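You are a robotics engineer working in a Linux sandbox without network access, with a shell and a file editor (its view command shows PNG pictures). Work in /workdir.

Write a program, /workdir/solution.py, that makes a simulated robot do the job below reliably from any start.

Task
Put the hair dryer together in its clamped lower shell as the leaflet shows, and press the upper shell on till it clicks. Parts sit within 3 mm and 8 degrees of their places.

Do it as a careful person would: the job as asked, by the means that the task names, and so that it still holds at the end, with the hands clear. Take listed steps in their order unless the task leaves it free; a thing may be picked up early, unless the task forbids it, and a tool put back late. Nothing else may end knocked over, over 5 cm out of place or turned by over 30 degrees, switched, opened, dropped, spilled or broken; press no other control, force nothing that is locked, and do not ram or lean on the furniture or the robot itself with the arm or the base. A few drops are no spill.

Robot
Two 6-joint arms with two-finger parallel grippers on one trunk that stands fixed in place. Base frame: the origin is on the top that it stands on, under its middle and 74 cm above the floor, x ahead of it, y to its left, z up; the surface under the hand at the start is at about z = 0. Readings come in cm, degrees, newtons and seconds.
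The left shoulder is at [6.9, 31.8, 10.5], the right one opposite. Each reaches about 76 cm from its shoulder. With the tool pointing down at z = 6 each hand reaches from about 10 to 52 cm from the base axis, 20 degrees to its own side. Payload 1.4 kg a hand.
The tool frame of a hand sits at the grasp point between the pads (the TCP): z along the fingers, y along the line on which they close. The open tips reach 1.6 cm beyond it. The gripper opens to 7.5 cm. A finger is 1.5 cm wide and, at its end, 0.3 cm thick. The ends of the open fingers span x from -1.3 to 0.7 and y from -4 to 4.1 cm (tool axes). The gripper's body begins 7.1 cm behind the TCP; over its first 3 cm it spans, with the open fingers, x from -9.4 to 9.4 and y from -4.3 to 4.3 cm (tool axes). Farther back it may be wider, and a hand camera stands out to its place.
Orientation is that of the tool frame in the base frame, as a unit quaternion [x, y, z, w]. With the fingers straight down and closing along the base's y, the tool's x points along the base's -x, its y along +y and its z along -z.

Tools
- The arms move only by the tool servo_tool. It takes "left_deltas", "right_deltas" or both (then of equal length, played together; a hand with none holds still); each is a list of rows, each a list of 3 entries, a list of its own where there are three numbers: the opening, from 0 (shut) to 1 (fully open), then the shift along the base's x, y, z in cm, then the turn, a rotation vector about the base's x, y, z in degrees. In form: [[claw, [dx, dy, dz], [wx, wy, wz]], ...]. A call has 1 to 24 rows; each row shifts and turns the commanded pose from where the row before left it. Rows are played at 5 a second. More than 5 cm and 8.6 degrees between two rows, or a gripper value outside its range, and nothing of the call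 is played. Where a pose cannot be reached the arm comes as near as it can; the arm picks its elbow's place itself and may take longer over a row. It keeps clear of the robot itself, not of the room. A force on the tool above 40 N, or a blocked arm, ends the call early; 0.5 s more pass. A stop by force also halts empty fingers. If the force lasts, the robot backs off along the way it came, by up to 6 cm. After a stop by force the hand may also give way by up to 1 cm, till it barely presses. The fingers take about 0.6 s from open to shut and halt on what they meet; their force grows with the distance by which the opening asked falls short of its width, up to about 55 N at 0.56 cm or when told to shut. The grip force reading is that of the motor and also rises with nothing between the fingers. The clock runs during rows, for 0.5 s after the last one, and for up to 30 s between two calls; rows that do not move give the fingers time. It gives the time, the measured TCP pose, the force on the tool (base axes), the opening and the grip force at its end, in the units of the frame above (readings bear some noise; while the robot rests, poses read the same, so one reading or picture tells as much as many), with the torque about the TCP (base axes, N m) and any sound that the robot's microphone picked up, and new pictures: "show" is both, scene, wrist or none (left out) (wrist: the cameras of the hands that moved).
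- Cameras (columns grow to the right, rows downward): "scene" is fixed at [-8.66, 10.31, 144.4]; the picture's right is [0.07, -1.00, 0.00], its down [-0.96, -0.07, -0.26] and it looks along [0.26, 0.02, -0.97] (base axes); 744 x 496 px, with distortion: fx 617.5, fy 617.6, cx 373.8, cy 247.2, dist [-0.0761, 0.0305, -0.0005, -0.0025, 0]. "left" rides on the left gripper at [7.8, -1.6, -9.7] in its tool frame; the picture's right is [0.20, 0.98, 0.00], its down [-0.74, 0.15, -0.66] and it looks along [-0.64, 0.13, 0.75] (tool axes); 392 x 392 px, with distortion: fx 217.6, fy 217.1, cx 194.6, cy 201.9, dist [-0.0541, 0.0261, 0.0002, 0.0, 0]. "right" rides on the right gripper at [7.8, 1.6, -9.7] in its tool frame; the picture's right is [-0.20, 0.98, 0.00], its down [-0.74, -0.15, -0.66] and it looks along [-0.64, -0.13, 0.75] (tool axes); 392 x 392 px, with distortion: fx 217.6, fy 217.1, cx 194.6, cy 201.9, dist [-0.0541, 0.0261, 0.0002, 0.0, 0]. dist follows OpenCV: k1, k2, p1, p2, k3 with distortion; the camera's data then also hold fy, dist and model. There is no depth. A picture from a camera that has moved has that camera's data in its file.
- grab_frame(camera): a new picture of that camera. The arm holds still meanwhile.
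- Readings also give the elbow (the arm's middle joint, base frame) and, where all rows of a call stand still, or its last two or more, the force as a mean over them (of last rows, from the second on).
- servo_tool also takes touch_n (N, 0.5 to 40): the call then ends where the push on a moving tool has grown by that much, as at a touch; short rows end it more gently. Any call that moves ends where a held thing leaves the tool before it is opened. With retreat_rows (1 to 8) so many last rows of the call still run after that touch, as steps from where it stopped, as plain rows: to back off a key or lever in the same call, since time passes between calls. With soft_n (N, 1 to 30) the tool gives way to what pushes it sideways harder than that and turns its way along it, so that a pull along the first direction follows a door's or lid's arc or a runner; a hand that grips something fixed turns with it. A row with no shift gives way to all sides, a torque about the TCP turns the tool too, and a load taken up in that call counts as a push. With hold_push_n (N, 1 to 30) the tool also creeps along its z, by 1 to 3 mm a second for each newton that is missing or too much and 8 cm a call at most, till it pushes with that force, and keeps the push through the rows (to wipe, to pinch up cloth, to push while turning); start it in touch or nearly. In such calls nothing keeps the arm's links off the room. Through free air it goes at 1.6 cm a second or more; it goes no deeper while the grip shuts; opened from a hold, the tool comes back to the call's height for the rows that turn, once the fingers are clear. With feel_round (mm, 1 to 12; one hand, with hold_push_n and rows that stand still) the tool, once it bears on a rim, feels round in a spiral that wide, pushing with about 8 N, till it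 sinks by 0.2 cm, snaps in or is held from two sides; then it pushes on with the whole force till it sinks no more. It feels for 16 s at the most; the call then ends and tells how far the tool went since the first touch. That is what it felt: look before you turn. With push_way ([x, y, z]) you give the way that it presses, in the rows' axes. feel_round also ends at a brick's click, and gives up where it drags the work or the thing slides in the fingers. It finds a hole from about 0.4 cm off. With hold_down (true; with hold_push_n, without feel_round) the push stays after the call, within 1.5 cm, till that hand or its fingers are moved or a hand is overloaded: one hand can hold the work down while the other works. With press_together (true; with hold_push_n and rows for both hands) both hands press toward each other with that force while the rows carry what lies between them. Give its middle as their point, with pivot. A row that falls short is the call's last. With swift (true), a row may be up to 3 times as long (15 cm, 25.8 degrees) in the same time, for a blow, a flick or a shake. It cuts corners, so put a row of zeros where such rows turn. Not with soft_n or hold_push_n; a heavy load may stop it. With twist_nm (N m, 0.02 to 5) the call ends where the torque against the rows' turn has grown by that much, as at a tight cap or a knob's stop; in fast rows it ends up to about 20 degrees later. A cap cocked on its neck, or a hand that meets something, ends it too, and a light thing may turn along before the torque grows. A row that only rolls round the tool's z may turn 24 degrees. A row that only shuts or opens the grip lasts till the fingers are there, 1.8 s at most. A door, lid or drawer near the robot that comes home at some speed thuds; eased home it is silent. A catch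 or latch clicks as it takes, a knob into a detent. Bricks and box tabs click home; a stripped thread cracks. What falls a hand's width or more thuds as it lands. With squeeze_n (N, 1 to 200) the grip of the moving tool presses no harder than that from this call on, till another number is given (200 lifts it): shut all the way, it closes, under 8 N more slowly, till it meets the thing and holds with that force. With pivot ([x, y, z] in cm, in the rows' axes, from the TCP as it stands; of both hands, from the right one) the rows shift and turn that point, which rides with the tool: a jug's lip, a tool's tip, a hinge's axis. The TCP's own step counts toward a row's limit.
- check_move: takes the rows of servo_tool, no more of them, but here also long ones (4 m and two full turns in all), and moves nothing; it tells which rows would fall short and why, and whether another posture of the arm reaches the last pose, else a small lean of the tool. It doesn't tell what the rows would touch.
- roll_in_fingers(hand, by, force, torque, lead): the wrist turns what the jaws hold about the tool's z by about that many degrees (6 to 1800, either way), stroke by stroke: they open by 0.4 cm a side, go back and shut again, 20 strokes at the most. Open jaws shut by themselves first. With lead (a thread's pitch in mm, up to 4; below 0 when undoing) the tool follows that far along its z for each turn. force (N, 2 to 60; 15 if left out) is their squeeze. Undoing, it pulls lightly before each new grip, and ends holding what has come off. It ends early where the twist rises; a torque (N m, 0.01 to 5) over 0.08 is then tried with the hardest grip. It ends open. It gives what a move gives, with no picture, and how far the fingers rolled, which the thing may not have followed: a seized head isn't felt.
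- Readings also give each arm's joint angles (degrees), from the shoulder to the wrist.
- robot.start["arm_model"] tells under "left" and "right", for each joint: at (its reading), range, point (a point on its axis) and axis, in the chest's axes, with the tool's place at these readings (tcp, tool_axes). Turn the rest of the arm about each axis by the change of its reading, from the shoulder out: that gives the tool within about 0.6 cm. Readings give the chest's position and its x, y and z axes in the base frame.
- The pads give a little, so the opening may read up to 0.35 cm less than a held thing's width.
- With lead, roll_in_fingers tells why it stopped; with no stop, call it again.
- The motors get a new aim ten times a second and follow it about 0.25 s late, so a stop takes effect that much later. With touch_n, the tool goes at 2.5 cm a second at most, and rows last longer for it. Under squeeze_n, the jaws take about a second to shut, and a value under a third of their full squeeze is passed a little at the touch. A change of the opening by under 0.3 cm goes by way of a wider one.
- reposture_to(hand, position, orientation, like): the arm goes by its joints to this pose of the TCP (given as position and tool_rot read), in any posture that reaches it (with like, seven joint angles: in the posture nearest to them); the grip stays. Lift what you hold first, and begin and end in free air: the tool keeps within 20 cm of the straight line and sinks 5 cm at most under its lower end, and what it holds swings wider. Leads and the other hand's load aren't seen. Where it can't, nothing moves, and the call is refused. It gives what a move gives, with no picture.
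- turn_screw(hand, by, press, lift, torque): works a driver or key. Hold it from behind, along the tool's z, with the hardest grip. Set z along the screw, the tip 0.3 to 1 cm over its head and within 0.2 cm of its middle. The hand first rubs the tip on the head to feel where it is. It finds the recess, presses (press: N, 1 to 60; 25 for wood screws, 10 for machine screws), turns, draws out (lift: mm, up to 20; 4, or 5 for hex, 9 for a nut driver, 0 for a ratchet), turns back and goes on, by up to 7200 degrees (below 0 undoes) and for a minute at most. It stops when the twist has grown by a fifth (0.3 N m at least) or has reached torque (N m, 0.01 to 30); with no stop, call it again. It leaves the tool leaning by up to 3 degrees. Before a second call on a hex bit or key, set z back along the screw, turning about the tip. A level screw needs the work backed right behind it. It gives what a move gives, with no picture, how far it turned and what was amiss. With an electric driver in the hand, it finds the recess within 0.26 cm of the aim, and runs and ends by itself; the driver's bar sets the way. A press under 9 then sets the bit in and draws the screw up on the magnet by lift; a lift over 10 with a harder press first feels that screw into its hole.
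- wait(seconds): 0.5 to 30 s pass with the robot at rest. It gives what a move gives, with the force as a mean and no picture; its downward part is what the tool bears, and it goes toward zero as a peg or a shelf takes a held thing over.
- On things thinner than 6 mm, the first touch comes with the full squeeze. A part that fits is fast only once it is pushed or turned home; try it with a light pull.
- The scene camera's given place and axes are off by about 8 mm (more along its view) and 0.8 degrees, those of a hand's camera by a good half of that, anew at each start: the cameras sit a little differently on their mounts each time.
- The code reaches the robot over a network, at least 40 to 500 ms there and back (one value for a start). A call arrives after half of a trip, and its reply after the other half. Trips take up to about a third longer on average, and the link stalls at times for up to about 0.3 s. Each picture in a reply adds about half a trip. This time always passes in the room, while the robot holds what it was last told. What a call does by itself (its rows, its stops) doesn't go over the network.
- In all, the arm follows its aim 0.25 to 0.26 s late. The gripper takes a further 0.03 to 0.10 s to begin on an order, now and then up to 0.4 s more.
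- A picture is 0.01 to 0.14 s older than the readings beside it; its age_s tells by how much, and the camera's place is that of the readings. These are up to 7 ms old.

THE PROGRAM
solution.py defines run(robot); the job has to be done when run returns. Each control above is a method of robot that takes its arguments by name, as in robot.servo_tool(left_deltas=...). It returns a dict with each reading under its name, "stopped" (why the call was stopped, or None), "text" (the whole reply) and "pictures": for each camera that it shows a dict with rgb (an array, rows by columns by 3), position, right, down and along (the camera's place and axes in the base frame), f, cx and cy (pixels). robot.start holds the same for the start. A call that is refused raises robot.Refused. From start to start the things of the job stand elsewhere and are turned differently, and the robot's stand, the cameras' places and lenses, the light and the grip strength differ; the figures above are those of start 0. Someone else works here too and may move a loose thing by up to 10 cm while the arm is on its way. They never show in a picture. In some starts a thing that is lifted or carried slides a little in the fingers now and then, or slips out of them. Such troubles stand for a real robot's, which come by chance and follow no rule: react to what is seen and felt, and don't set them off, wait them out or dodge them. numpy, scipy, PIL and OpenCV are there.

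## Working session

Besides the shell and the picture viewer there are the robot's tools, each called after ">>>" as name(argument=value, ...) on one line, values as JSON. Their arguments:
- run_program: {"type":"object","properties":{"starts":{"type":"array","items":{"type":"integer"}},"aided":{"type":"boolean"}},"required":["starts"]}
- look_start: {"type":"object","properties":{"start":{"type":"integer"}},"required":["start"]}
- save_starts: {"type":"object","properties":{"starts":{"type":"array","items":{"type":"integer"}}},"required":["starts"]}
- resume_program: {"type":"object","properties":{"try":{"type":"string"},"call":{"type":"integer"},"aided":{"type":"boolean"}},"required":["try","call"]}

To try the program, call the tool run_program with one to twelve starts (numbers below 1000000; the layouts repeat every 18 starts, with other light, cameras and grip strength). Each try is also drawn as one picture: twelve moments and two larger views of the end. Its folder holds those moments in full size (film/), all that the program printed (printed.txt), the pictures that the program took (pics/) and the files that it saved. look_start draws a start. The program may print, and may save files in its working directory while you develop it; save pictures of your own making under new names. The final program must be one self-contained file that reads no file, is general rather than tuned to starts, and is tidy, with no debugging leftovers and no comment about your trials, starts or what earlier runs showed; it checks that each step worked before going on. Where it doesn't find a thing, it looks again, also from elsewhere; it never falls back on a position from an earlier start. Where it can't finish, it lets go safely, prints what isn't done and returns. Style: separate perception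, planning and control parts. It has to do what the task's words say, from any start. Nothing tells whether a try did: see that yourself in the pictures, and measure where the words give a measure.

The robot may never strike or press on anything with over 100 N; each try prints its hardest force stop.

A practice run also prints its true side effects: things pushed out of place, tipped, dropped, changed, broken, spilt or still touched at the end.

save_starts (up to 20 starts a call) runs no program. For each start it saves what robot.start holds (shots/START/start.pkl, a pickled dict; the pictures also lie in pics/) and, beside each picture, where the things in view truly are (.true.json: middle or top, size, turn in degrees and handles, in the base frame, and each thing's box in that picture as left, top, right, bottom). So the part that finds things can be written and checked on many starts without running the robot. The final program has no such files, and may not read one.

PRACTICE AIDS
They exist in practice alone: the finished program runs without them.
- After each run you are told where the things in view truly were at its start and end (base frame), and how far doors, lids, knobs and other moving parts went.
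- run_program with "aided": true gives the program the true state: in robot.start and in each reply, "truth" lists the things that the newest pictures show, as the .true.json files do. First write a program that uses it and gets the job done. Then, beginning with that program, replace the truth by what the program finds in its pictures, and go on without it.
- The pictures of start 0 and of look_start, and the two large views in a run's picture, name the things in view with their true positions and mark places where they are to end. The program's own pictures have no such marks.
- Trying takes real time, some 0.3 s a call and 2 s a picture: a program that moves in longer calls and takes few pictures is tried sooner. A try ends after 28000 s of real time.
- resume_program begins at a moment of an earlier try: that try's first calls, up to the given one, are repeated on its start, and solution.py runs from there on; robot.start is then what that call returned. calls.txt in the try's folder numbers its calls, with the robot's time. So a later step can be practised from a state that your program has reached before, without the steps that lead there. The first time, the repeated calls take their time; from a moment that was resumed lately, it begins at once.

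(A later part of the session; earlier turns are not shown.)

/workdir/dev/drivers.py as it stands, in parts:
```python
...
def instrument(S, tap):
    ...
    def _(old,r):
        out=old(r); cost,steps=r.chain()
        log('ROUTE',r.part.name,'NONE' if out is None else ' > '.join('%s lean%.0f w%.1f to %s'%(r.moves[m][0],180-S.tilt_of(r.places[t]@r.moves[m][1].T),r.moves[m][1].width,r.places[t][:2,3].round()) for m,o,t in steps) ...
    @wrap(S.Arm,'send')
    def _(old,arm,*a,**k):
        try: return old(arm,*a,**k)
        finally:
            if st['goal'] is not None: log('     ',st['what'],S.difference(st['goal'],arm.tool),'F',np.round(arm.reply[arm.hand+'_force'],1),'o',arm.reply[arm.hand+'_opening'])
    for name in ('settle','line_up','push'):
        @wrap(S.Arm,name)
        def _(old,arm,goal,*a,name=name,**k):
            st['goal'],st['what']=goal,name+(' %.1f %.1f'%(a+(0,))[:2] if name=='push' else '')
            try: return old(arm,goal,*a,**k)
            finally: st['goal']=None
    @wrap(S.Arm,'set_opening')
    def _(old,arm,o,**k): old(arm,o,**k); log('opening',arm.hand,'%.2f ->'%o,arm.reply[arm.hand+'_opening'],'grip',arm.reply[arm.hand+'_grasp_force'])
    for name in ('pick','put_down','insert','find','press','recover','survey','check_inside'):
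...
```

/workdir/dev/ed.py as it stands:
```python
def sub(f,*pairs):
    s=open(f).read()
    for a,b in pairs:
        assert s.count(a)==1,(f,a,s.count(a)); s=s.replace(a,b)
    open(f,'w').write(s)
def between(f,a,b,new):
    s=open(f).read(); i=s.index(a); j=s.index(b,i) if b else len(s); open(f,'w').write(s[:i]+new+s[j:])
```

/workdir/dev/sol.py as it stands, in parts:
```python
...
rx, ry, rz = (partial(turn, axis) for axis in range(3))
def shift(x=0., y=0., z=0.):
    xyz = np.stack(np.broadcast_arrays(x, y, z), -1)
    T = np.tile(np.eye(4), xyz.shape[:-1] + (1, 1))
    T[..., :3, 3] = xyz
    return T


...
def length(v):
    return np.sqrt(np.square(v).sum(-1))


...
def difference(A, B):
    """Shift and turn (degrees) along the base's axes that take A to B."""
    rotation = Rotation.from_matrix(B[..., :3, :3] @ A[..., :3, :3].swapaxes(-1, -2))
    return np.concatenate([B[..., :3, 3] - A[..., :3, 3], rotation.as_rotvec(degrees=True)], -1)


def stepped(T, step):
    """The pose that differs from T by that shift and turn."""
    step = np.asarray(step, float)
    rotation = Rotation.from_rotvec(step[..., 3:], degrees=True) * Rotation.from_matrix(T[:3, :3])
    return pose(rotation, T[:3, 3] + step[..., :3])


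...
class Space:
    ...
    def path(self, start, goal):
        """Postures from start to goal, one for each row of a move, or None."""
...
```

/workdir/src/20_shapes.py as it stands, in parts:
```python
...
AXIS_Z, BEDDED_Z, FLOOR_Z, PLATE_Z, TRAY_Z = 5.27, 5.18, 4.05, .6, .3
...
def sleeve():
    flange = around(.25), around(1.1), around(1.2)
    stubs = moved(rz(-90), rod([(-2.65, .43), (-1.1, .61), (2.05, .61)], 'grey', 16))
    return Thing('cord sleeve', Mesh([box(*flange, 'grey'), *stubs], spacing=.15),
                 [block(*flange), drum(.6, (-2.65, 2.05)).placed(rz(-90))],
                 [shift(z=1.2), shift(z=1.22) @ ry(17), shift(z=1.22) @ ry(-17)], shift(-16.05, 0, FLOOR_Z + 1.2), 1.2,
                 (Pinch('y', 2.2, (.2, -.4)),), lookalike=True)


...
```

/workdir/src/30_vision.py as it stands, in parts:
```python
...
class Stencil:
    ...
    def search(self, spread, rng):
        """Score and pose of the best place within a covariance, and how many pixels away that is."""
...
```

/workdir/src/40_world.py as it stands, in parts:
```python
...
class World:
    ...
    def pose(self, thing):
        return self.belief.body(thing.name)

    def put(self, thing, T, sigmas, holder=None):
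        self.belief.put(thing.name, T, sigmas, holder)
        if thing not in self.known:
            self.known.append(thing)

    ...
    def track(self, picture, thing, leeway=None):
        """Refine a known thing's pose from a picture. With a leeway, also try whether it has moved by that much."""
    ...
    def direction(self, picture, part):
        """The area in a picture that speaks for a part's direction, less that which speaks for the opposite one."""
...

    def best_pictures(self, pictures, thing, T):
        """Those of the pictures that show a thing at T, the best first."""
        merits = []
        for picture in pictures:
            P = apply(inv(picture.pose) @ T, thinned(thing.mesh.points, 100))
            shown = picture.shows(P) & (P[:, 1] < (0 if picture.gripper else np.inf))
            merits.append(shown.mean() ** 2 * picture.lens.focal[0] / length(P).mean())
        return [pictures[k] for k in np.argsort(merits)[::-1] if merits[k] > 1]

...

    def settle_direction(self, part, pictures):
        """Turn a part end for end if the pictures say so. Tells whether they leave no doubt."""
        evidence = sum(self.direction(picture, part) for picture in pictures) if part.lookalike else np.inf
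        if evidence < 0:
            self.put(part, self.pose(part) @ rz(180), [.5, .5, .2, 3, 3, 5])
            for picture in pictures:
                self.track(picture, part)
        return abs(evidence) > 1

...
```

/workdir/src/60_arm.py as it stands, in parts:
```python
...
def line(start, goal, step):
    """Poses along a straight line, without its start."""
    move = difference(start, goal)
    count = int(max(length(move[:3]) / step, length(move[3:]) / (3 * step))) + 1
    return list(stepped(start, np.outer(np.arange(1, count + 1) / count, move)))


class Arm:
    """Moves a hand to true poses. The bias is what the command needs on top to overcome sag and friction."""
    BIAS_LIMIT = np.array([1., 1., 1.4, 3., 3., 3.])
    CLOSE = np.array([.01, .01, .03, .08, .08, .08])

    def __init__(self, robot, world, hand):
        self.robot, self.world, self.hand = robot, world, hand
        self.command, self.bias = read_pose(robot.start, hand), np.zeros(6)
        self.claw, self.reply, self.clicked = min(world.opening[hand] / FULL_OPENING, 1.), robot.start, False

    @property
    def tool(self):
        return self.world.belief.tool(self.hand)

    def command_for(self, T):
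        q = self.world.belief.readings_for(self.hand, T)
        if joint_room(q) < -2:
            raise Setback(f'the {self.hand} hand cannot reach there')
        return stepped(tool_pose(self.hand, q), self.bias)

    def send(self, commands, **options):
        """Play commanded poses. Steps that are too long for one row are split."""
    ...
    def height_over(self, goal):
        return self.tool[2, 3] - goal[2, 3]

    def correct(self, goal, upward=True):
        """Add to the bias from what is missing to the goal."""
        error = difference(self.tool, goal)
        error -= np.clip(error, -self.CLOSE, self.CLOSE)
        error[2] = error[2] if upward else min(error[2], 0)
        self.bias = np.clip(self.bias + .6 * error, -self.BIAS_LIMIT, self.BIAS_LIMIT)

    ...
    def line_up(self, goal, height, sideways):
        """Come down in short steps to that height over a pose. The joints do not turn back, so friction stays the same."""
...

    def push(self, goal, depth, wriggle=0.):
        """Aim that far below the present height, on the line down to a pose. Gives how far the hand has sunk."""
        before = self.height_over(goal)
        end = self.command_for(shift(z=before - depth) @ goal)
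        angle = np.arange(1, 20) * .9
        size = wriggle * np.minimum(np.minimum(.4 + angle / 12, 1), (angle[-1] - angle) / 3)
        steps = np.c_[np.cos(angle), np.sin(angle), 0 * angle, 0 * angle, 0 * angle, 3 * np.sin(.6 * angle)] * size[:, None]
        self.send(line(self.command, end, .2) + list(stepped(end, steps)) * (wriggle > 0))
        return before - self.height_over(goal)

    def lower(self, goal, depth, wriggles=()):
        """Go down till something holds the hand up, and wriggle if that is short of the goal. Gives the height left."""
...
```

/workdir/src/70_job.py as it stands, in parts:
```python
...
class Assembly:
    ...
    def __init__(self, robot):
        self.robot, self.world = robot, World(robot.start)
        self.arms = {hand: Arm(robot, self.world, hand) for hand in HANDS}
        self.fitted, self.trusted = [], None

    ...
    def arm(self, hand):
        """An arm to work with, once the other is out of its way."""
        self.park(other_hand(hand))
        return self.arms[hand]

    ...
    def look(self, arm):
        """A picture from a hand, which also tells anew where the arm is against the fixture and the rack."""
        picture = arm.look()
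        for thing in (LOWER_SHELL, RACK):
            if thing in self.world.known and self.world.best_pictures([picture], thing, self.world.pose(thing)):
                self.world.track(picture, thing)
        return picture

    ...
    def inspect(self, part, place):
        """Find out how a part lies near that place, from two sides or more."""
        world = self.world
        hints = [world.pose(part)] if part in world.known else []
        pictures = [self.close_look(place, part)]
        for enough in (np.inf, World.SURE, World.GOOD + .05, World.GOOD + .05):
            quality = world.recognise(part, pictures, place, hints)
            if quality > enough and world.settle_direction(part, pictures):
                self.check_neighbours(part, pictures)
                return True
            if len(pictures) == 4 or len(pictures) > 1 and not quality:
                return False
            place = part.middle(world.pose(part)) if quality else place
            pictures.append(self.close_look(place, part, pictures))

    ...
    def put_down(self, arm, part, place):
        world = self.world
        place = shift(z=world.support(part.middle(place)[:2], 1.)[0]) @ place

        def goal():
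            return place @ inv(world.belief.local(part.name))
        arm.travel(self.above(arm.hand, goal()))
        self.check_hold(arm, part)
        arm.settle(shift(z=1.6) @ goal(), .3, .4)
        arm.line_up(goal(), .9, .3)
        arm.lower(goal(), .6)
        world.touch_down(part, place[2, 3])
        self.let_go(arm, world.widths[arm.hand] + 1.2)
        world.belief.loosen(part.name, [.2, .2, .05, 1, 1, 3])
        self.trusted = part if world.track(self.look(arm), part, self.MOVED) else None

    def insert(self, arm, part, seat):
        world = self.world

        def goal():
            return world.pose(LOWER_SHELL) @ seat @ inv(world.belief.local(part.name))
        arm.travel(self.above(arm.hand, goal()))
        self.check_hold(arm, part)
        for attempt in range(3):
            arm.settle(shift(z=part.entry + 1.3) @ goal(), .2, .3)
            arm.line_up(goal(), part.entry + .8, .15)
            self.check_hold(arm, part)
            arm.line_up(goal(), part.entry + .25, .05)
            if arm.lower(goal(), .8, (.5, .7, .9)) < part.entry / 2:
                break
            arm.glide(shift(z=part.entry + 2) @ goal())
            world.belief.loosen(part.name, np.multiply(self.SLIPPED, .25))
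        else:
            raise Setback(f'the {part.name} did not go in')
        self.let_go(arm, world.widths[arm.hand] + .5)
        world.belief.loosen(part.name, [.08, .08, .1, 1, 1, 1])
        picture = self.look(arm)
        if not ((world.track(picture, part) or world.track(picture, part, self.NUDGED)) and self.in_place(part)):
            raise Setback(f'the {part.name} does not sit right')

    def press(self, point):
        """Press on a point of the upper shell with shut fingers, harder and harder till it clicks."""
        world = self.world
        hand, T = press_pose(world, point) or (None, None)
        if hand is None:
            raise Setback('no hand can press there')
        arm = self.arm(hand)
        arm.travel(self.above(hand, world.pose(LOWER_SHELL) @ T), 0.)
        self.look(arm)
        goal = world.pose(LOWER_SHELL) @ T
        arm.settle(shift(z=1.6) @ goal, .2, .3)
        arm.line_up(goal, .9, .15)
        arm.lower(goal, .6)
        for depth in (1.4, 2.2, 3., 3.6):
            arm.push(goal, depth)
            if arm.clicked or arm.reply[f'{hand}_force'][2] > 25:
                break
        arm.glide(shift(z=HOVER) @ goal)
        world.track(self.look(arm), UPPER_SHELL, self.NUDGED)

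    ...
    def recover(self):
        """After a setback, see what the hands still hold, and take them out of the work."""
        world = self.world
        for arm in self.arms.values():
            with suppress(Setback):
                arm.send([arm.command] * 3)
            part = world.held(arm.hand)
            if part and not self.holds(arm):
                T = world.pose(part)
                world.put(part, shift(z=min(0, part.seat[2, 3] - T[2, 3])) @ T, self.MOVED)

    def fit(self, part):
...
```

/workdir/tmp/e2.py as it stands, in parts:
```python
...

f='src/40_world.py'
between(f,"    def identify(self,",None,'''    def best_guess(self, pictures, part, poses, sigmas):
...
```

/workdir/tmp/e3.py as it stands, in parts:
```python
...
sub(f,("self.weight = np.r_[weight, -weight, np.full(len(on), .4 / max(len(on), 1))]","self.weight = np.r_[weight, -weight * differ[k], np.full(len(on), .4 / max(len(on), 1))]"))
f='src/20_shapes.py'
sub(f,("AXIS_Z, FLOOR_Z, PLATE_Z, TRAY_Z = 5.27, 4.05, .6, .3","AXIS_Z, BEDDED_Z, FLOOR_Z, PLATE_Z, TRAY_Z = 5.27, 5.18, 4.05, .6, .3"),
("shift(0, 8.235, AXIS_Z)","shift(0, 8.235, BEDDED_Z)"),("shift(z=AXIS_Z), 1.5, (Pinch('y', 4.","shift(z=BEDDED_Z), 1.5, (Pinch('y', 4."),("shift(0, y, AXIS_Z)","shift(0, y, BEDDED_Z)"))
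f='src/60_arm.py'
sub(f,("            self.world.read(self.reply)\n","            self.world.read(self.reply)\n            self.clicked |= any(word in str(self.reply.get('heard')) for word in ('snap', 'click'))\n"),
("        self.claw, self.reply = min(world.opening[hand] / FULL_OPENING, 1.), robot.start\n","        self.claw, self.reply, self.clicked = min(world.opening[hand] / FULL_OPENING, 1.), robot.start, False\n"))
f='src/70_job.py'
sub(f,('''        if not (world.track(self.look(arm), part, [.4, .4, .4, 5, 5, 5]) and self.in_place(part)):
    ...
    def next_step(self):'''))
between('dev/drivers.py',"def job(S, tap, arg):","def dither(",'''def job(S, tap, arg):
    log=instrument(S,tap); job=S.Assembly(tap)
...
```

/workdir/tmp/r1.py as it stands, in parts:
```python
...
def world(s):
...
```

```bash
cd /workdir && cat dev/ins.py dev/lg.py dev/replay.py dev/tv.py; python dev/ins.py 013 | cut -c1-220
```

```text
# ins.py RUNPREFIX: insertion statistics
import sys,re,glob,collections,numpy as np
np.set_printoptions(precision=2,suppress=True,linewidth=200)
D=collections.defaultdict(list)
for f in sorted(sum((glob.glob(f'/workdir/runs/{p}*/log.txt') for p in sys.argv[1:]),[])):
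    s=re.search(r'start(\d+)',f)[1]; cur=None
    for l in open(f):
        if m:=re.search(r'INSERT (\w+) (.*) t ',l): cur=dict(s=s+m[1][0].upper(),w=0,block=None,last=None,end='?'); D[m[2]].append(cur)
        elif re.search('PICK|PUT_DOWN|PRESS|FIND',l): cur=None
        elif cur and (m:=re.search(r'push (\S+) (\S+) \[(.*?)\]',l)):
            v=np.array(m[3].split(),float)
            if float(m[2])>0:
                cur['w']+=1
                if cur['block'] is None: cur['block']=cur['last']
            cur['last']=v
        elif cur and 'IN PLACE' in l: cur['end']=re.search(r'(True|False) \[.*?\]',l)[0]
        elif cur and 'SETBACK' in l: cur['end']+=' '+l.split('SETBACK')[1].strip()[-22:]
for k,v in D.items():
    ok=[c for c in v if not c['w'] and c['end'].startswith('True')]
    print(k,len(v),'clean',len(ok),'end',np.mean([c['last'][:3] for c in ok],0) if ok else '','sd',np.std([c['last'][:3] for c in ok],0) if ok else '')
    for c in v:
        if c not in ok if False else (c['w'] or not c['end'].startswith('True')): print('    ',c['s'],'w',c['w'],'block',None if c['block'] is None else c['block'][[0,1,2,5]],'end',None if c['last'] is None else c['last'][[0,1,2,5]],re.sub(r'\s+',' ',c['end']))
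# lg.py RUN FIRST LAST [regex to keep] : compact view of a run's log
import sys,re
run,a,b=sys.argv[1],int(sys.argv[2]),int(sys.argv[3]); keep=sys.argv[4] if len(sys.argv)>4 else '.'
for l in open(f'/workdir/runs/{run}/log.txt'):
    m=re.match(r'\[(\d+)\]',l)
    if m and a<=int(m[1])<=b and re.search(keep,l):
        l=re.sub(r"'size': \[.*?\], |'name': '.*?', |, 'box'.*",'',l); l=re.sub(r'\s+',' ',l).replace('[ ','[').replace(' ]',']'); l=re.sub(r'(?<![\d])0\.(\d)',r'.\1',l); print(l[:200])
import sys,re; sys.path.insert(0,'/workdir/dev')
import sol as S, numpy as np, trace_
from mos import mosaic
from show import *
np.set_printoptions(precision=2, suppress=True, linewidth=190)
NAMES={'upper shell':'upper dryer shell'}
PART={p.name:p for p in S.PARTS}
def yaw(T): return np.degrees(np.arctan2(T[1,0]-T[0,1],T[0,0]+T[1,1]))
def replay(run):
    """world, survey pictures, close views {call: (part name, picture)}, truth"""
    C=trace_.load(run); w=S.World(C[0][2]); truth={}
    tags={int(m[1]):m[2] for m in re.finditer(r'VIEW (\d+) \w+ (.*?) \d\.\d',open(f'/workdir/runs/{run}/printed.txt').read())}
    views={}
    for n,(name,kw,r) in enumerate(C):
        for t in r.get('truth',[]): truth[t['name']]=t
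        if 'left_position' in r: w.read(r)
        for cam,p in r.get('pictures',{}).items():
            pic=w.picture(cam,p); pic.n=n
            if n in tags: views[n]=(tags[n],pic); continue
            if cam!='scene': pic.ok=w.calibrate(pic)
            if cam=='scene' or n: w.survey.append(pic)
    return w,views,truth
# tv.py RUN FIRST LAST [name filter]: overlays of the tracked things
import sys,pickle; sys.path.insert(0,'/workdir/dev')
from replay import *
run,a,b=sys.argv[1],int(sys.argv[2]),int(sys.argv[3]); flt=sys.argv[4] if len(sys.argv)>4 else ''; zoom=len(sys.argv)>5
C=trace_.load(run); TH={t.name:t for t in S.PARTS+[S.RACK,S.LEAFLET,S.LOWER_SHELL]}; by={}
with open(f'/workdir/runs/{run}/tracks.pkl','rb') as f:
    while True:
        try: n,cam,name,T0,T1,q=pickle.load(f)
        except EOFError: break
        if a<=n<=b: by.setdefault((n,cam),{})[name]=(T1,q)
ims=[]
for n in range(a,min(b+1,len(C))):
  for cam,data in C[n][2].get('pictures',{}).items():
    d=by.get((n,cam),{}); sel=[k for k in d if flt in k]
    if flt and not sel: continue
    pic=S.Picture(cam,data,np.zeros(3)); pic.pose=np.eye(4); bodies=[(TH[k].mesh,T) for k,(T,q) in d.items()]
    if zoom:
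        th=TH[sel[0]]; P=th.middle(d[sel[0]][0]); r=min(190,pic.lens.focal[0]*max(th.mesh.radius,2.6)/P[2]*1.3); im=overlay(S,pic,bodies,int(np.ceil(200/r)),crop=(pic.lens.project(P),r))
        im=cv2.resize(im,(400,400),interpolation=cv2.INTER_AREA)
    else: im=cv2.resize(overlay(S,pic,bodies,1),(480,480) if cam!='scene' else (480,320))
    ims.append(label(im,f'{n} '+' '.join('%s:%s'%(k[:5],'%.2f'%q if q else 'X') for k,(T,q) in d.items())))
mosaic(ims[:8],'/workdir/tmp/a.png',cols=min(4,len(ims)))
heater coil  6 clean 1 end [-0.01  0.01 -0.09] sd [0. 0. 0.]
     0L w 2 block [-0.04 -0.03  0.54 -0.06] end [-0.01 -0.09  0.03  0.84] True [-0.02 0.04 0.1 ]
     10L w 3 block [ 0.03  0.04  1.07 -0.05] end [ 0.02 -0.03 -0.15 -0.19] True [ 0.02 -0.06 -0.07]
     14L w 0 block None end None ? s now the measured one
     4L w 3 block [ 0.06 -0.03  1.24 -0.14] end [0.02 0.07 0.08 1.3 ] True [0.01 0.08 0.19]
     7L w 1 block [ 0.08 -0.07  1.17  0.02] end [ 0.05 -0.01 -0.13  0.42] True [ 0.04 0.02 -0.03]
fan motor  7 clean 4 end [-0.05 -0.01  0.08] sd [0.04 0.04 0.03]
     0L w 9 block [-0.12 -0.01  0.93 -0.09] end [-0.2   0.    0.86  0.14] ? an motor did not go in
     0L w 9 block [-0.15  0.    0.85  0.13] end [-0.21  0.03  0.83  0.21] ? an motor did not go in
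     4L w 2 block [-0.08 -0.02  1.55  0.12] end [-0.11 -0.1   0.09  0.06] False [-0.11 -0.16 0.24] tor does not sit right
nozzle grille  5 clean 5 end [ 0.01 -0.   -0.1 ] sd [0.04 0.03 0.05]
lint filter  5 clean 5 end [ 0.04 -0.02 -0.01] sd [0.02 0.02 0.06]
intake grille  5 clean 5 end [-0.03  0.02 -0.01] sd [0.02 0.03 0.06]
cool-air button  5 clean 4 end [ 0.06 -0.02  0.03] sd [0.03 0.03 0.05]
     0L w 1 block [ 0.15 -0.05  0.25 -0.05] end [ 0.13 -0.09  0.11 -0.01] True [-0. -0.05 0.03]
heat switch  5 clean 5 end [ 0.02 -0.03 -0.02] sd [0.07 0.04 0.12]
speed switch  5 clean 5 end [ 0.03 -0.01 -0.06] sd [0.05 0.01 0.09]
capacitor  5 clean 4 end [ 0.07 -0.03 -0.11] sd [0.09 0.04 0.07]
     7L w 1 block [ 0.02 -0.15  0.27 -0.05] end [ 0.06 -0.05 -0.25 -0.08] True [ 0.04 -0.04 -0.19]
cord sleeve  5 clean 0 end  sd 
     0L w 3 block [-0.02 -0.06  0.99  0.02] end [ 0.15 -0.04  0.12  0.27] True [ 0.01 -0.05 -0.07]
     10L w 1 block [ 0.04 -0.05  1.11 -0.15] end [ 0.15 -0.01 -0.09 -0.31] True [ 0.04 -0.04 -0.09]
     2L w 3 block [ 0.03  0.01  0.95 -0.09] end [ 0.27  0.18  0.23 -0.02] True [ 0.08 0.14 -0.02]
     4L w 3 block [ 0.   -0.04  0.85 -0.1 ] end [0.09 0.33 0.22 0.59] False [0.12 0.47 0.33] eve does not sit right
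     7L w 3 block [-0.05  0.    1.08  0.04] end [ 0.09 -0.08  0.05 -0.03] True [ 0.02 -0.1 -0.1 ]
upper shell  4 clean 4 end [ 0.02 -0.    0.01] sd [0.02 0.02 0.08]
```

```bash
cd /workdir && cat > tmp/e4.py <<'EOF'
import sys; sys.path.insert(0,'dev')
from ed import sub, between
between('src/60_arm.py','    def push(self',None,'''    def lower(self, goal, sideways=.3):
        """Go down in short steps, each once the hand is on the line to a pose, till something holds it up."""
        aim, waited = self.height_over(goal), 0
        while aim > -2.5 and self.height_over(goal) - aim < self.TOUCH:
            self.correct(shift(z=self.height_over(goal)) @ goal)
            astray = length(difference(self.tool, goal)[:2]) > sideways and self.height_over(goal) > .4
            waited = waited + 1 if astray and waited < 2 else 0
            aim -= 0 if waited else .3
            self.send([self.command_for(shift(z=aim) @ goal)])

    def wriggle(self, goal, size):
        """Circle round the line to a pose under a light push."""
        centre = self.command_for(shift(z=self.height_over(goal) - .2) @ goal)
        angle = np.arange(23) * .9
        radius = size * np.minimum(np.minimum(angle / 4, 1), (angle[-1] - angle) / 9)
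        steps = np.c_[np.cos(angle), np.sin(angle), 0 * angle, 0 * angle, 0 * angle, 3 * np.sin(.6 * angle)]
        self.send(list(stepped(centre, steps * radius[:, None])))

    def push(self, goal, depth):
        """Aim that far below the present height, on the line down to a pose."""
        self.send(line(self.command, self.command_for(shift(z=self.height_over(goal) - depth) @ goal), .2))
''')
sub('src/60_arm.py',("    CLOSE = np.array([.01, .01, .03, .08, .08, .08])\n","    CLOSE = np.array([.01, .01, .03, .08, .08, .08])\n    TOUCH = .7     # a hand that lags so far behind its aim has met something\n"))
sub('src/70_job.py',
("""            if thing in self.world.known and self.world.best_pictures([picture], thing, self.world.pose(thing)):
                self.world.track(picture, thing)
        return picture""","""            if thing in self.world.known and self.world.best_pictures([picture], thing, self.world.pose(thing), .03):
                self.world.track(picture, thing)
        return picture"""),
("""        arm.line_up(goal(), .9, .3)
        arm.lower(goal(), .6)
""","""        arm.line_up(goal(), .9, .3)
        arm.lower(goal())
"""),
("""            if arm.lower(goal(), .8, (.5, .7, .9)) < part.entry / 2:
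                break
""","""            if self.work_in(arm, goal()):
                break
"""),
("""    def insert(self, arm, part, seat):""","""    def work_in(self, arm, goal):
        \"\"\"Lower a part into its seat, wriggling where it catches. Tells whether it has gone all the way.\"\"\"
        for size in (0, .45, .65, .85):
            if size:
                arm.wriggle(goal, size)
            arm.lower(goal, .07)
            if arm.height_over(goal) < .2 and length(difference(arm.tool, goal)[:2]) < .2:
                return True
        return arm.height_over(goal) < .3 and length(difference(arm.tool, goal)[:2]) < .2

    def insert(self, arm, part, seat):"""),
("        arm.lower(goal, .6)\n","        arm.lower(goal)\n"),
("""        hints = [world.pose(part)] if part in world.known else []
""","""        hints = [world.pose(part)] if part in world.known else []
        earlier = hints if part in self.oriented else []
"""),
("""world.settle_direction(part, pictures):
""","""world.settle_direction(part, pictures, earlier):
                self.oriented.add(part)
"""),
("self.fitted, self.trusted = [], None","self.fitted, self.oriented, self.trusted = [], set(), None"),
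("""                T = world.pose(part)
                world.put(part, shift(z=min""","""                T = world.pose(part)
                self.oriented.discard(part)
                world.put(part, shift(z=min"""),
)
sub('src/40_world.py',
("def best_pictures(self, pictures, thing, T):","def best_pictures(self, pictures, thing, T, least=1.):"),
("if merits[k] > 1]","if merits[k] > least]"),
("""    def settle_direction(self, part, pictures):
        \"\"\"Turn a part end for end if the pictures say so. Tells whether they leave no doubt.\"\"\"
        evidence = sum(self.direction(picture, part) for picture in pictures) if part.lookalike else np.inf
""","""    def settle_direction(self, part, pictures, earlier):
        \"\"\"Turn a part end for end if the pictures, or sure earlier poses, say so. Tells whether they leave no doubt.\"\"\"
        evidence = sum(self.direction(picture, part) for picture in pictures) if part.lookalike else np.inf
        for T, (yaw, weight) in product(earlier, ((0, 2), (180, -2))):
            change = difference(T, self.pose(part) @ rz(yaw))
            evidence += weight * (length(change[:3]) < 1.5 and length(change[3:]) < 35)
"""))
sub('src/20_shapes.py',("shift(-16.05, 0, FLOOR_Z + 1.2)","shift(-16.02, 0, FLOOR_Z + 1.2)"))
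sub('dev/drivers.py',("for name in ('settle','line_up','push'):","for name in ('settle','line_up','push','lower','wriggle'):"),
("name+(' %.1f %.1f'%(a+(0,))[:2] if name=='push' else '')","name"))
sub('dev/ins.py',("""re.search(r'push (\\S+) (\\S+) \\[(.*?)\\]',l)""","""re.search(r'(lower|wriggle)() \\[(.*?)\\]',l)"""),("float(m[2])>0","m[1]=='wriggle'"))
EOF
python tmp/e4.py && ./build.sh job && python -c "import sys; sys.path.insert(0,'dev'); import sol"
```

```text
(no output)
```

```bash
cd /workdir && tail -qn1 runs/013*/printed.txt; free -m; df -h /workdir | tail -1; du -sh runs; grep -h "calls" runs/013*/printed.txt
```

```text
calls 724 cpu 153 s robot time 1367.7 MB 275
calls 600 cpu 127 s robot time 1061.9 MB 272
calls 63 cpu 66 s robot time 182.2 MB 213
calls 579 cpu 122 s robot time 1123.1 MB 254
calls 688 cpu 231 s robot time 1361.0 MB 317
calls 514 cpu 115 s robot time 775.4 MB 243
               total        used        free      shared  buff/cache   available
Mem:            3984         352        3637          13         222        3631
Swap:              0           0           0
/dev/vda        252G  3.2G   79G   4% /
1.4G	runs
calls 724 cpu 153 s robot time 1367.7 MB 275
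calls 600 cpu 127 s robot time 1061.9 MB 272
calls 63 cpu 66 s robot time 182.2 MB 213
calls 579 cpu 122 s robot time 1123.1 MB 254
calls 688 cpu 231 s robot time 1361.0 MB 317
calls 514 cpu 115 s robot time 775.4 MB 243
```

>>> run_program(starts=[19,22,41,26,30,31,32,33,34,35], aided=true)

```text
start 19: the program ran to its end; ended at 981 s after 313 calls; force stops 0; side effects: none; picture: runs/014_start19/film.png
truly, at the start (base frame, cm): nozzle grille middle [31.5, 39.0, 3.0], turned -90.0 degrees; lint filter middle [32.5, 44.0, 4.1], turned -90.0 degrees; intake grille middle [32.5, 49.0, 4.1], turned -90.0 degrees; heater coil middle [16.0, 38.5, 2.6], turned 138.0 degrees; fan motor middle [29.3, 26.7, 4.2], turned -23.0 degrees; heat switch middle [17.8, 14.4, 1.6], turned 125.0 degrees; speed switch middle [35.6, 2.3, 1.6], turned 19.0 degrees; cord sleeve middle [28.5, -31.5, 1.2], turned -160.0 degrees; upper dryer shell middle [54.7, -26.5, 2.2], turned 99.0 degrees; clean sled middle [30.0, 91.0, 1.6], turned -90.0 degrees; taped drive lid middle [42.1, 87.0, 2.5], turned -90.0 degrees
truly, at the end (base frame, cm): nozzle grille middle [31.5, 39.0, 3.0], turned -90.0 degrees; lint filter middle [32.5, 44.0, 4.1], turned -90.0 degrees; intake grille middle [32.5, 49.0, 4.1], turned -90.0 degrees; heater coil middle [40.5, 27.7, 5.1], turned -90.0 degrees; fan motor middle [13.6, 36.9, 2.7], turned -173.0 degrees; cool-air button middle [43.3, 5.3, 1.6], turned -141.0 degrees; heat switch middle [17.8, 14.4, 1.6], turned 125.0 degrees; speed switch middle [35.6, 2.3, 1.6], turned 19.0 degrees; capacitor middle [38.7, 9.3, 1.1], turned -75.0 degrees; cord sleeve middle [28.5, -31.5, 1.2], turned -160.0 degrees; leaflet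 middle [62.4, 17.0, 13.3], turned -90.0 degrees
   [77] STOPPED stopped in row 18 (left hand): the held thing left the tool; the commanded pose is now the measured one
   [77] heard: thud
heater coil: stopped in row 18 (left hand): the held thing left the tool; the commanded pose is now the measured one
   [164] STOPPED stopped in row 17 (left hand): the held thing left the tool; the commanded pose is now the measured one
fan motor: stopped in row 17 (left hand): the held thing left the tool; the commanded pose is now the measured one
fan motor: the fan motor is not where it was
fan motor: the fan motor was not found
fan motor: no grip takes the fan motor to its place
fan motor: no grip takes the fan motor to its place
fan motor: no grip takes the fan motor to its place
Not done: the fan motor could not be fitted. Parts that are not in their places: fan motor, nozzle grille, lint filter, intake grille, cool-air button, heat switch, speed switch, capacitor, cord sleeve, upper shell.
calls 313 cpu 305 s robot time 980.5 MB 321

start 22: the program ran to its end; ended at 1100 s after 808 calls; force stops 0; side effects: none; picture: runs/014_start22/film.png
truly, at the start (base frame, cm): nozzle grille middle [31.5, 39.0, 3.0], turned -90.0 degrees; lint filter middle [32.5, 44.0, 4.1], turned -90.0 degrees; intake grille middle [32.5, 49.0, 4.1], turned -90.0 degrees; heater coil middle [44.3, 62.3, 2.6], turned -125.0 degrees; fan motor middle [23.9, 55.7, 3.6], turned -176.0 degrees; cool-air button middle [8.2, 8.2, 1.6], turned 179.0 degrees; heat switch middle [19.1, 1.1, 1.6], turned 45.0 degrees; speed switch middle [55.8, -15.6, 1.6], turned -6.0 degrees; cord sleeve middle [32.7, -32.7, 1.2], turned -83.0 degrees; upper dryer shell middle [40.1, -15.5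, 2.2], turned -90.0 degrees; clean sled middle [30.0, 91.0, 1.6], turned -90.0 degrees; taped drive lid middle [42.1, 87.0, 2.5], turned -90.0 degrees
truly, at the end (base frame, cm): nozzle grille middle [40.5, 31.3, 5.1], turned -90.0 degrees; cool-air button middle [34.9, 19.4, 5.5], turned 90.0 degrees; heat switch middle [32.6, 19.4, 5.5], turned 90.0 degrees; speed switch middle [30.3, 19.4, 5.5], turned 89.0 degrees; cord sleeve middle [24.2, 19.3, 5.2], turned -90.0 degrees; upper dryer shell middle [34.1, 23.1, 7.2], turned -90.0 degrees; leaflet middle [60.7, 18.9, 13.3], turned -93.0 degrees
   [802] heard: snap
The hair dryer is assembled and its upper shell has clicked home.
calls 808 cpu 130 s robot time 1099.5 MB 216

start 41: the program ran to its end; ended at 1092 s after 665 calls; force stops 0; side effects: none; picture: runs/014_start41/film.png
truly, at the start (base frame, cm): nozzle grille middle [31.5, 39.0, 3.0], turned -90.0 degrees; lint filter middle [32.5, 44.0, 4.1], turned -90.0 degrees; intake grille middle [32.5, 49.0, 4.1], turned -90.0 degrees; heater coil middle [20.8, 58.3, 2.6], turned -60.0 degrees; fan motor middle [59.2, 54.9, 3.6], turned 96.0 degrees; cool-air button middle [28.4, 6.9, 1.6], turned 131.0 degrees; heat switch middle [28.5, -30.7, 1.7], turned 138.0 degrees; speed switch middle [41.1, 9.6, 1.6], turned -124.0 degrees; capacitor middle [31.2, 25.9, 1.7], turned -91.0 degrees; cord sleeve middle [15.2, -17.3, 1.2], turned -29.0 degrees; upper dryer shell middle [41.1, -16.6, 2.2], turned -89.0 degrees; clean sled middle [30.0, 91.0, 1.6], turned -90.0 degrees; taped drive lid middle [42.1, 87.0, 2.5], turned -90.0 degrees
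truly, at the end (base frame, cm): intake grille middle [40.5, 15.1, 5.2], turned -90.0 degrees; cool-air button middle [34.9, 19.4, 5.5], turned -90.0 degrees; heat switch middle [32.6, 19.4, 5.5], turned 90.0 degrees; speed switch middle [30.3, 19.4, 5.5], turned -90.0 degrees; cord sleeve middle [24.2, 19.4, 5.2], turned -89.0 degrees; upper dryer shell middle [34.1, 23.1, 7.2], turned -90.0 degrees; leaflet middle [59.4, 17.9, 13.3], turned -97.0 degrees
cord sleeve: the cord sleeve is not where it was
   [639] heard: snap
The hair dryer is assembled and its upper shell has clicked home.
calls 665 cpu 123 s robot time 1091.4 MB 254

start 26: the program ran to its end; ended at 625 s after 478 calls; force stops 0; side effects: none; picture: runs/014_start26/film.png
truly, at the start (base frame, cm): nozzle grille middle [31.5, 39.0, 3.0], turned -90.0 degrees; lint filter middle [32.5, 44.0, 4.1], turned -90.0 degrees; intake grille middle [32.5, 49.0, 4.1], turned -90.0 degrees; heater coil middle [57.9, 52.5, 2.6], turned -144.0 degrees; fan motor middle [16.2, 24.5, 3.6], turned -25.0 degrees; cool-air button middle [18.6, 5.1, 1.6], turned -31.0 degrees; heat switch middle [49.1, 8.4, 1.6], turned -74.0 degrees; speed switch middle [35.7, 3.8, 1.6], turned 146.0 degrees; capacitor middle [27.7, -33.2, 1.1], turned 134.0 degrees; cord sleeve middle [23.8, -14.3, 1.2], turned 134.0 degrees; upper dryer shell middle [49.0, -21.7, 2.2], turned 15.0 degrees; clean sled middle [30.0, 91.0, 1.6], turned -90.0 degrees; taped drive lid middle [42.1, 87.0, 2.5], turned -90.0 degrees
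truly, at the end (base frame, cm): nozzle grille middle [31.5, 39.0, 3.0], turned -90.0 degrees; lint filter middle [32.5, 44.0, 4.1], turned -90.0 degrees; intake grille middle [32.5, 49.0, 4.1], turned -90.0 degrees; heater coil middle [18.9, 64.7, 2.6], turned -90.0 degrees; fan motor middle [16.2, 24.5, 3.6], turned -25.0 degrees; cool-air button middle [18.6, 5.1, 1.6], turned -31.0 degrees; heat switch middle [49.1, 8.4, 1.6], turned -74.0 degrees; speed switch middle [35.7, 3.8, 1.6], turned 146.0 degrees; capacitor middle [27.7, -33.2, 1.1], turned 134.0 degrees; cord sleeve middle [23.8, -14.3, 1.2], turned 134.0 degrees; upper dryer shell middle [49.0, -21.7, 2.2], turned 15.0 degrees; leaflet middle [61.7, 20.2, 13.3], turned -90.0 degrees
heater coil: the heater coil did not go in
heater coil: the heater coil did not go in
heater coil: the heater coil did not go in
Not done: the heater coil could not be fitted. Parts that are not in their places: heater coil, fan motor, nozzle grille, lint filter, intake grille, cool-air button, heat switch, speed switch, capacitor, cord sleeve, upper shell.
calls 478 cpu 46 s robot time 625.0 MB 211

start 30: the program ran to its end; ended at 364 s after 212 calls; force stops 0; side effects: none; picture: runs/014_start30/film.png
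truly, at the start (base frame, cm): nozzle grille middle [31.5, 39.0, 3.0], turned -90.0 degrees; lint filter middle [32.5, 44.0, 4.1], turned -90.0 degrees; intake grille middle [32.5, 49.0, 4.1], turned -90.0 degrees; heater coil middle [55.7, 49.1, 2.6], turned -82.0 degrees; fan motor middle [44.0, 50.6, 4.1], turned -90.0 degrees; cool-air button middle [34.1, 7.8, 1.6], turned -17.0 degrees; heat switch middle [40.2, 9.4, 1.6], turned 33.0 degrees; speed switch middle [43.8, 4.7, 1.6], turned -107.0 degrees; capacitor middle [18.2, 12.5, 1.1], turned -29.0 degrees; cord sleeve middle [18.2, -14.8, 1.2], turned 160.0 degrees; upper dryer shell middle [50.2, -17.8, 2.3], turned -3.0 degrees; clean sled middle [30.0, 91.0, 1.6], turned -90.0 degrees; taped drive lid middle [42.1, 87.0, 2.5], turned -90.0 degrees
truly, at the end (base frame, cm): lint filter middle [40.5, 16.2, 5.1], turned -90.0 degrees; intake grille middle [32.5, 49.0, 4.1], turned -90.0 degrees; heater coil middle [40.5, 27.5, 5.1], turned -90.0 degrees; fan motor middle [40.5, 20.2, 5.1], turned -90.0 degrees; cool-air button middle [34.1, 7.8, 1.6], turned -17.0 degrees; heat switch middle [40.2, 9.4, 1.6], turned 33.0 degrees; speed switch middle [43.8, 4.7, 1.6], turned -107.0 degrees; capacitor middle [18.2, 12.5, 1.1], turned -29.0 degrees; cord sleeve middle [18.2, -14.8, 1.2], turned 160.0 degrees; upper dryer shell middle [50.2, -17.8, 2.3], turned -3.0 degrees; leaflet middle [60.8, 20.3, 13.3], turned -92.0 degrees
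intake grille: no grip takes the intake grille to its place
intake grille: no grip takes the intake grille to its place
intake grille: no grip takes the intake grille to its place
Not done: the intake grille could not be fitted. Parts that are not in their places: intake grille, cool-air button, heat switch, speed switch, capacitor, cord sleeve, upper shell.
calls 212 cpu 57 s robot time 364.2 MB 229

start 31: the program ran to its end; ended at 1009 s after 646 calls; force stops 0; side effects: none; picture: runs/014_start31/film.png
truly, at the start (base frame, cm): nozzle grille middle [26.5, 29.0, 3.0], turned -90.0 degrees; lint filter middle [27.5, 34.0, 4.1], turned -90.0 degrees; intake grille middle [27.5, 39.0, 4.1], turned -90.0 degrees; heater coil middle [28.3, 15.4, 3.2], turned 124.0 degrees; cool-air button middle [16.7, -22.4, 1.6], turned 71.0 degrees; heat switch middle [15.5, -1.3, 1.6], turned 173.0 degrees; capacitor middle [41.3, -37.6, 1.4], turned 94.0 degrees; cord sleeve middle [15.7, -35.0, 1.2], turned -141.0 degrees; upper dryer shell middle [35.1, -25.5, 2.2], turned -90.0 degrees; leaflet middle [55.9, 19.4, 13.3], turned -94.0 degrees
truly, at the end (base frame, cm): intake grille middle [35.5, 5.0, 5.1], turned -90.0 degrees; cool-air button middle [29.9, 9.4, 5.5], turned -90.0 degrees; heat switch middle [27.6, 9.4, 5.5], turned 89.0 degrees; speed switch middle [25.3, 9.4, 5.5], turned -90.0 degrees; cord sleeve middle [19.2, 9.5, 5.2], turned -92.0 degrees; upper dryer shell middle [29.2, 13.1, 7.2], turned -90.0 degrees; leaflet middle [55.9, 19.4, 13.3], turned -94.0 degrees
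   [639] heard: snap
The hair dryer is assembled and its upper shell has clicked home.
calls 646 cpu 153 s robot time 1008.6 MB 292

start 32: the program ran to its end; ended at 779 s after 440 calls; force stops 2, the hardest at 40 N; side effects: none; picture: runs/014_start32/film.png
truly, at the start (base frame, cm): nozzle grille middle [31.5, 39.0, 3.0], turned -90.0 degrees; lint filter middle [32.5, 44.0, 4.1], turned -90.0 degrees; intake grille middle [32.5, 49.0, 4.1], turned -90.0 degrees; heater coil middle [31.4, 33.6, 3.1], turned -63.0 degrees; fan motor middle [46.8, 62.0, 3.6], turned -112.0 degrees; cool-air button middle [36.7, 1.8, 1.6], turned -44.0 degrees; heat switch middle [22.5, -26.0, 1.6], turned -40.0 degrees; speed switch middle [47.5, -1.0, 1.6], turned -2.0 degrees; capacitor middle [38.7, 10.0, 1.1], turned 148.0 degrees; cord sleeve middle [42.2, -36.5, 1.2], turned 63.0 degrees; upper dryer shell middle [52.6, -19.5, 2.2], turned 79.0 degrees; clean sled middle [30.0, 91.0, 1.6], turned -90.0 degrees; taped drive lid middle [42.1, 87.0, 2.5], turned -90.0 degrees
truly, at the end (base frame, cm): nozzle grille middle [40.5, 31.3, 5.1], turned -90.0 degrees; lint filter middle [40.5, 16.4, 5.1], turned -90.0 degrees; intake grille middle [40.5, 15.0, 5.1], turned -90.0 degrees; heater coil middle [40.5, 27.5, 5.1], turned -90.0 degrees; fan motor middle [40.5, 20.2, 5.1], turned -90.0 degrees; cool-air button middle [34.9, 19.4, 5.5], turned -89.0 degrees; heat switch middle [32.6, 19.4, 5.5], turned 90.0 degrees; speed switch middle [47.5, -1.0, 1.6], turned -2.0 degrees; capacitor middle [38.7, 10.0, 1.1], turned 148.0 degrees; cord sleeve middle [42.2, -36.5, 1.2], turned 63.0 degrees; upper dryer shell middle [52.6, -19.5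, 2.2], turned 79.0 degrees; leaflet middle [60.8, 25.6, 13.3], turned -91.0 degrees
   [424] STOPPED stopped in row 8 (left hand): the force on the tool passed its limit at 40 N (the readings are from after the stop); the commanded pose is now the measured one
speed switch: stopped in row 8 (left hand): the force on the tool passed its limit at 40 N (the readings are from after the stop); the commanded pose is now the measured one
   [427] STOPPED stopped in row 7 (left hand): the force on the tool passed its limit at 40 N (the readings are from after the stop); the commanded pose is now the measured one
speed switch: stopped in row 7 (left hand): the force on the tool passed its limit at 40 N (the readings are from after the stop); the commanded pose is now the measured one
speed switch: the left hand fell short
speed switch: the left hand cannot reach there
speed switch: the left hand cannot reach there
speed switch: the left hand cannot reach there
Not done: the speed switch could not be fitted. Parts that are not in their places: speed switch, capacitor, cord sleeve, upper shell.
calls 440 cpu 90 s robot time 778.7 MB 212

start 33: the program ran to its end; ended at 557 s after 186 calls; force stops 0; side effects: none; picture: runs/014_start33/film.png
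truly, at the start (base frame, cm): nozzle grille middle [31.5, 39.0, 3.0], turned -90.0 degrees; lint filter middle [32.5, 44.0, 4.1], turned -90.0 degrees; intake grille middle [32.5, 49.0, 4.1], turned -90.0 degrees; heater coil middle [50.0, 18.5, 2.6], turned 64.0 degrees; fan motor middle [25.9, 58.7, 3.6], turned -161.0 degrees; cool-air button middle [17.3, -8.5, 1.6], turned 38.0 degrees; heat switch middle [45.1, -13.8, 1.9], turned -101.0 degrees; capacitor middle [26.3, -16.4, 1.1], turned -69.0 degrees; cord sleeve middle [25.0, 3.4, 1.2], turned -118.0 degrees; upper dryer shell middle [51.2, -29.4, 2.2], turned 94.0 degrees; leaflet middle [62.4, 17.0, 13.3], turned -90.0 degrees
truly, at the end (base frame, cm): nozzle grille middle [31.5, 39.0, 3.0], turned -90.0 degrees; lint filter middle [32.5, 44.0, 4.1], turned -90.0 degrees; intake grille middle [32.5, 49.0, 4.1], turned -90.0 degrees; heater coil middle [11.8, 54.7, 2.6], turned 88.0 degrees; fan motor middle [25.9, 58.7, 3.6], turned -161.0 degrees; heat switch middle [45.1, -13.8, 1.9], turned -101.0 degrees; speed switch middle [25.8, 9.4, 1.6], turned 109.0 degrees; cord sleeve middle [25.0, 3.4, 1.2], turned -118.0 degrees; upper dryer shell middle [51.2, -29.4, 2.2], turned 94.0 degrees; leaflet middle [62.4, 17.0, 13.3], turned -90.0 degrees
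heater coil: the heater coil is not where it was
heater coil: the heater coil is not where it was
heater coil: the heater coil was not found
heater coil: the heater coil was not found
heater coil: the heater coil was not found
Not done: the heater coil could not be fitted. Parts that are not in their places: heater coil, fan motor, nozzle grille, lint filter, intake grille, cool-air button, heat switch, speed switch, capacitor, cord sleeve, upper shell.
calls 186 cpu 202 s robot time 557.4 MB 320

start 34: the program ran to its end; ended at 740 s after 479 calls; force stops 0; side effects: none; picture: runs/014_start34/film.png
truly, at the start (base frame, cm): nozzle grille middle [26.5, 34.0, 3.0], turned -90.0 degrees; lint filter middle [27.5, 39.0, 4.1], turned -90.0 degrees; intake grille middle [27.5, 44.0, 4.1], turned -90.0 degrees; heater coil middle [23.5, 23.8, 3.2], turned -132.0 degrees; fan motor middle [16.5, 48.6, 3.6], turned 1.0 degrees; cool-air button middle [18.9, -27.6, 1.6], turned 151.0 degrees; heat switch middle [22.7, 3.0, 1.6], turned -21.0 degrees; speed switch middle [23.1, -38.3, 1.6], turned 140.0 degrees; capacitor middle [40.8, 4.7, 1.1], turned -28.0 degrees; upper dryer shell middle [35.1, -20.5, 2.2], turned -90.0 degrees; leaflet middle [56.8, 11.8, 13.3], turned -87.0 degrees
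truly, at the end (base frame, cm): nozzle grille middle [35.5, 26.3, 5.1], turned -90.0 degrees; lint filter middle [35.5, 11.4, 5.1], turned -90.0 degrees; intake grille middle [35.5, 10.0, 5.2], turned -90.0 degrees; heater coil middle [35.5, 22.5, 5.2], turned -90.0 degrees; fan motor middle [35.5, 15.2, 5.1], turned -90.0 degrees; cool-air button middle [29.9, 14.4, 5.5], turned -90.0 degrees; heat switch middle [27.6, 14.4, 5.5], turned 89.0 degrees; speed switch middle [25.3, 14.4, 5.5], turned 91.0 degrees; capacitor middle [22.8, 14.4, 5.0], turned -91.0 degrees; cord sleeve middle [15.1, -34.3, 1.2], turned 174.0 degrees; upper dryer shell middle [35.1, -20.5, 2.2], turned -90.0 degrees; leaflet middle [56.8, 11.8, 13.3], turned -87.0 degrees
cord sleeve: no grip takes the cord sleeve to its place
cord sleeve: no grip takes the cord sleeve to its place
cord sleeve: no clear path for the right hand
cord sleeve: no clear path for the right hand
cord sleeve: no clear path for the right hand
Not done: the cord sleeve could not be fitted. Parts that are not in their places: cord sleeve, upper shell.
calls 479 cpu 133 s robot time 740.4 MB 272

start 35: the program ran to its end; ended at 309 s after 180 calls; force stops 0; side effects: none; picture: runs/014_start35/film.png
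truly, at the start (base frame, cm): nozzle grille middle [31.5, 39.0, 3.0], turned -90.0 degrees; lint filter middle [32.5, 44.0, 4.1], turned -90.0 degrees; intake grille middle [32.5, 49.0, 4.1], turned -90.0 degrees; heater coil middle [47.0, 5.3, 2.6], turned -129.0 degrees; fan motor middle [27.3, 27.3, 4.2], turned -107.0 degrees; cool-air button middle [18.1, 11.3, 1.6], turned 126.0 degrees; speed switch middle [15.6, 3.8, 1.6], turned 124.0 degrees; capacitor middle [13.8, 14.3, 1.1], turned 136.0 degrees; cord sleeve middle [23.0, -21.0, 1.2], turned 148.0 degrees; upper dryer shell middle [57.2, -24.4, 1.9], turned -34.0 degrees; leaflet middle [62.6, 18.2, 13.3], turned -90.0 degrees
truly, at the end (base frame, cm): nozzle grille middle [31.5, 39.0, 3.0], turned -90.0 degrees; lint filter middle [32.5, 44.0, 4.1], turned -90.0 degrees; intake grille middle [32.5, 49.0, 4.1], turned -90.0 degrees; heater coil middle [40.4, 27.6, 5.4], turned -91.0 degrees; fan motor middle [40.5, 20.1, 5.2], turned -90.0 degrees; heat switch middle [35.0, 8.1, 1.6], turned -57.0 degrees; upper dryer shell middle [57.2, -24.4, 1.9], turned -34.0 degrees; leaflet middle [62.6, 18.2, 13.3], turned -90.0 degrees
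nozzle grille: no grip takes the nozzle grille to its place
nozzle grille: no grip takes the nozzle grille to its place
nozzle grille: no grip takes the nozzle grille to its place
Not done: the nozzle grille could not be fitted. Parts that are not in their places: nozzle grille, lint filter, intake grille, cool-air button, heat switch, speed switch, capacitor, cord sleeve, upper shell.
calls 180 cpu 66 s robot time 309.3 MB 317
```

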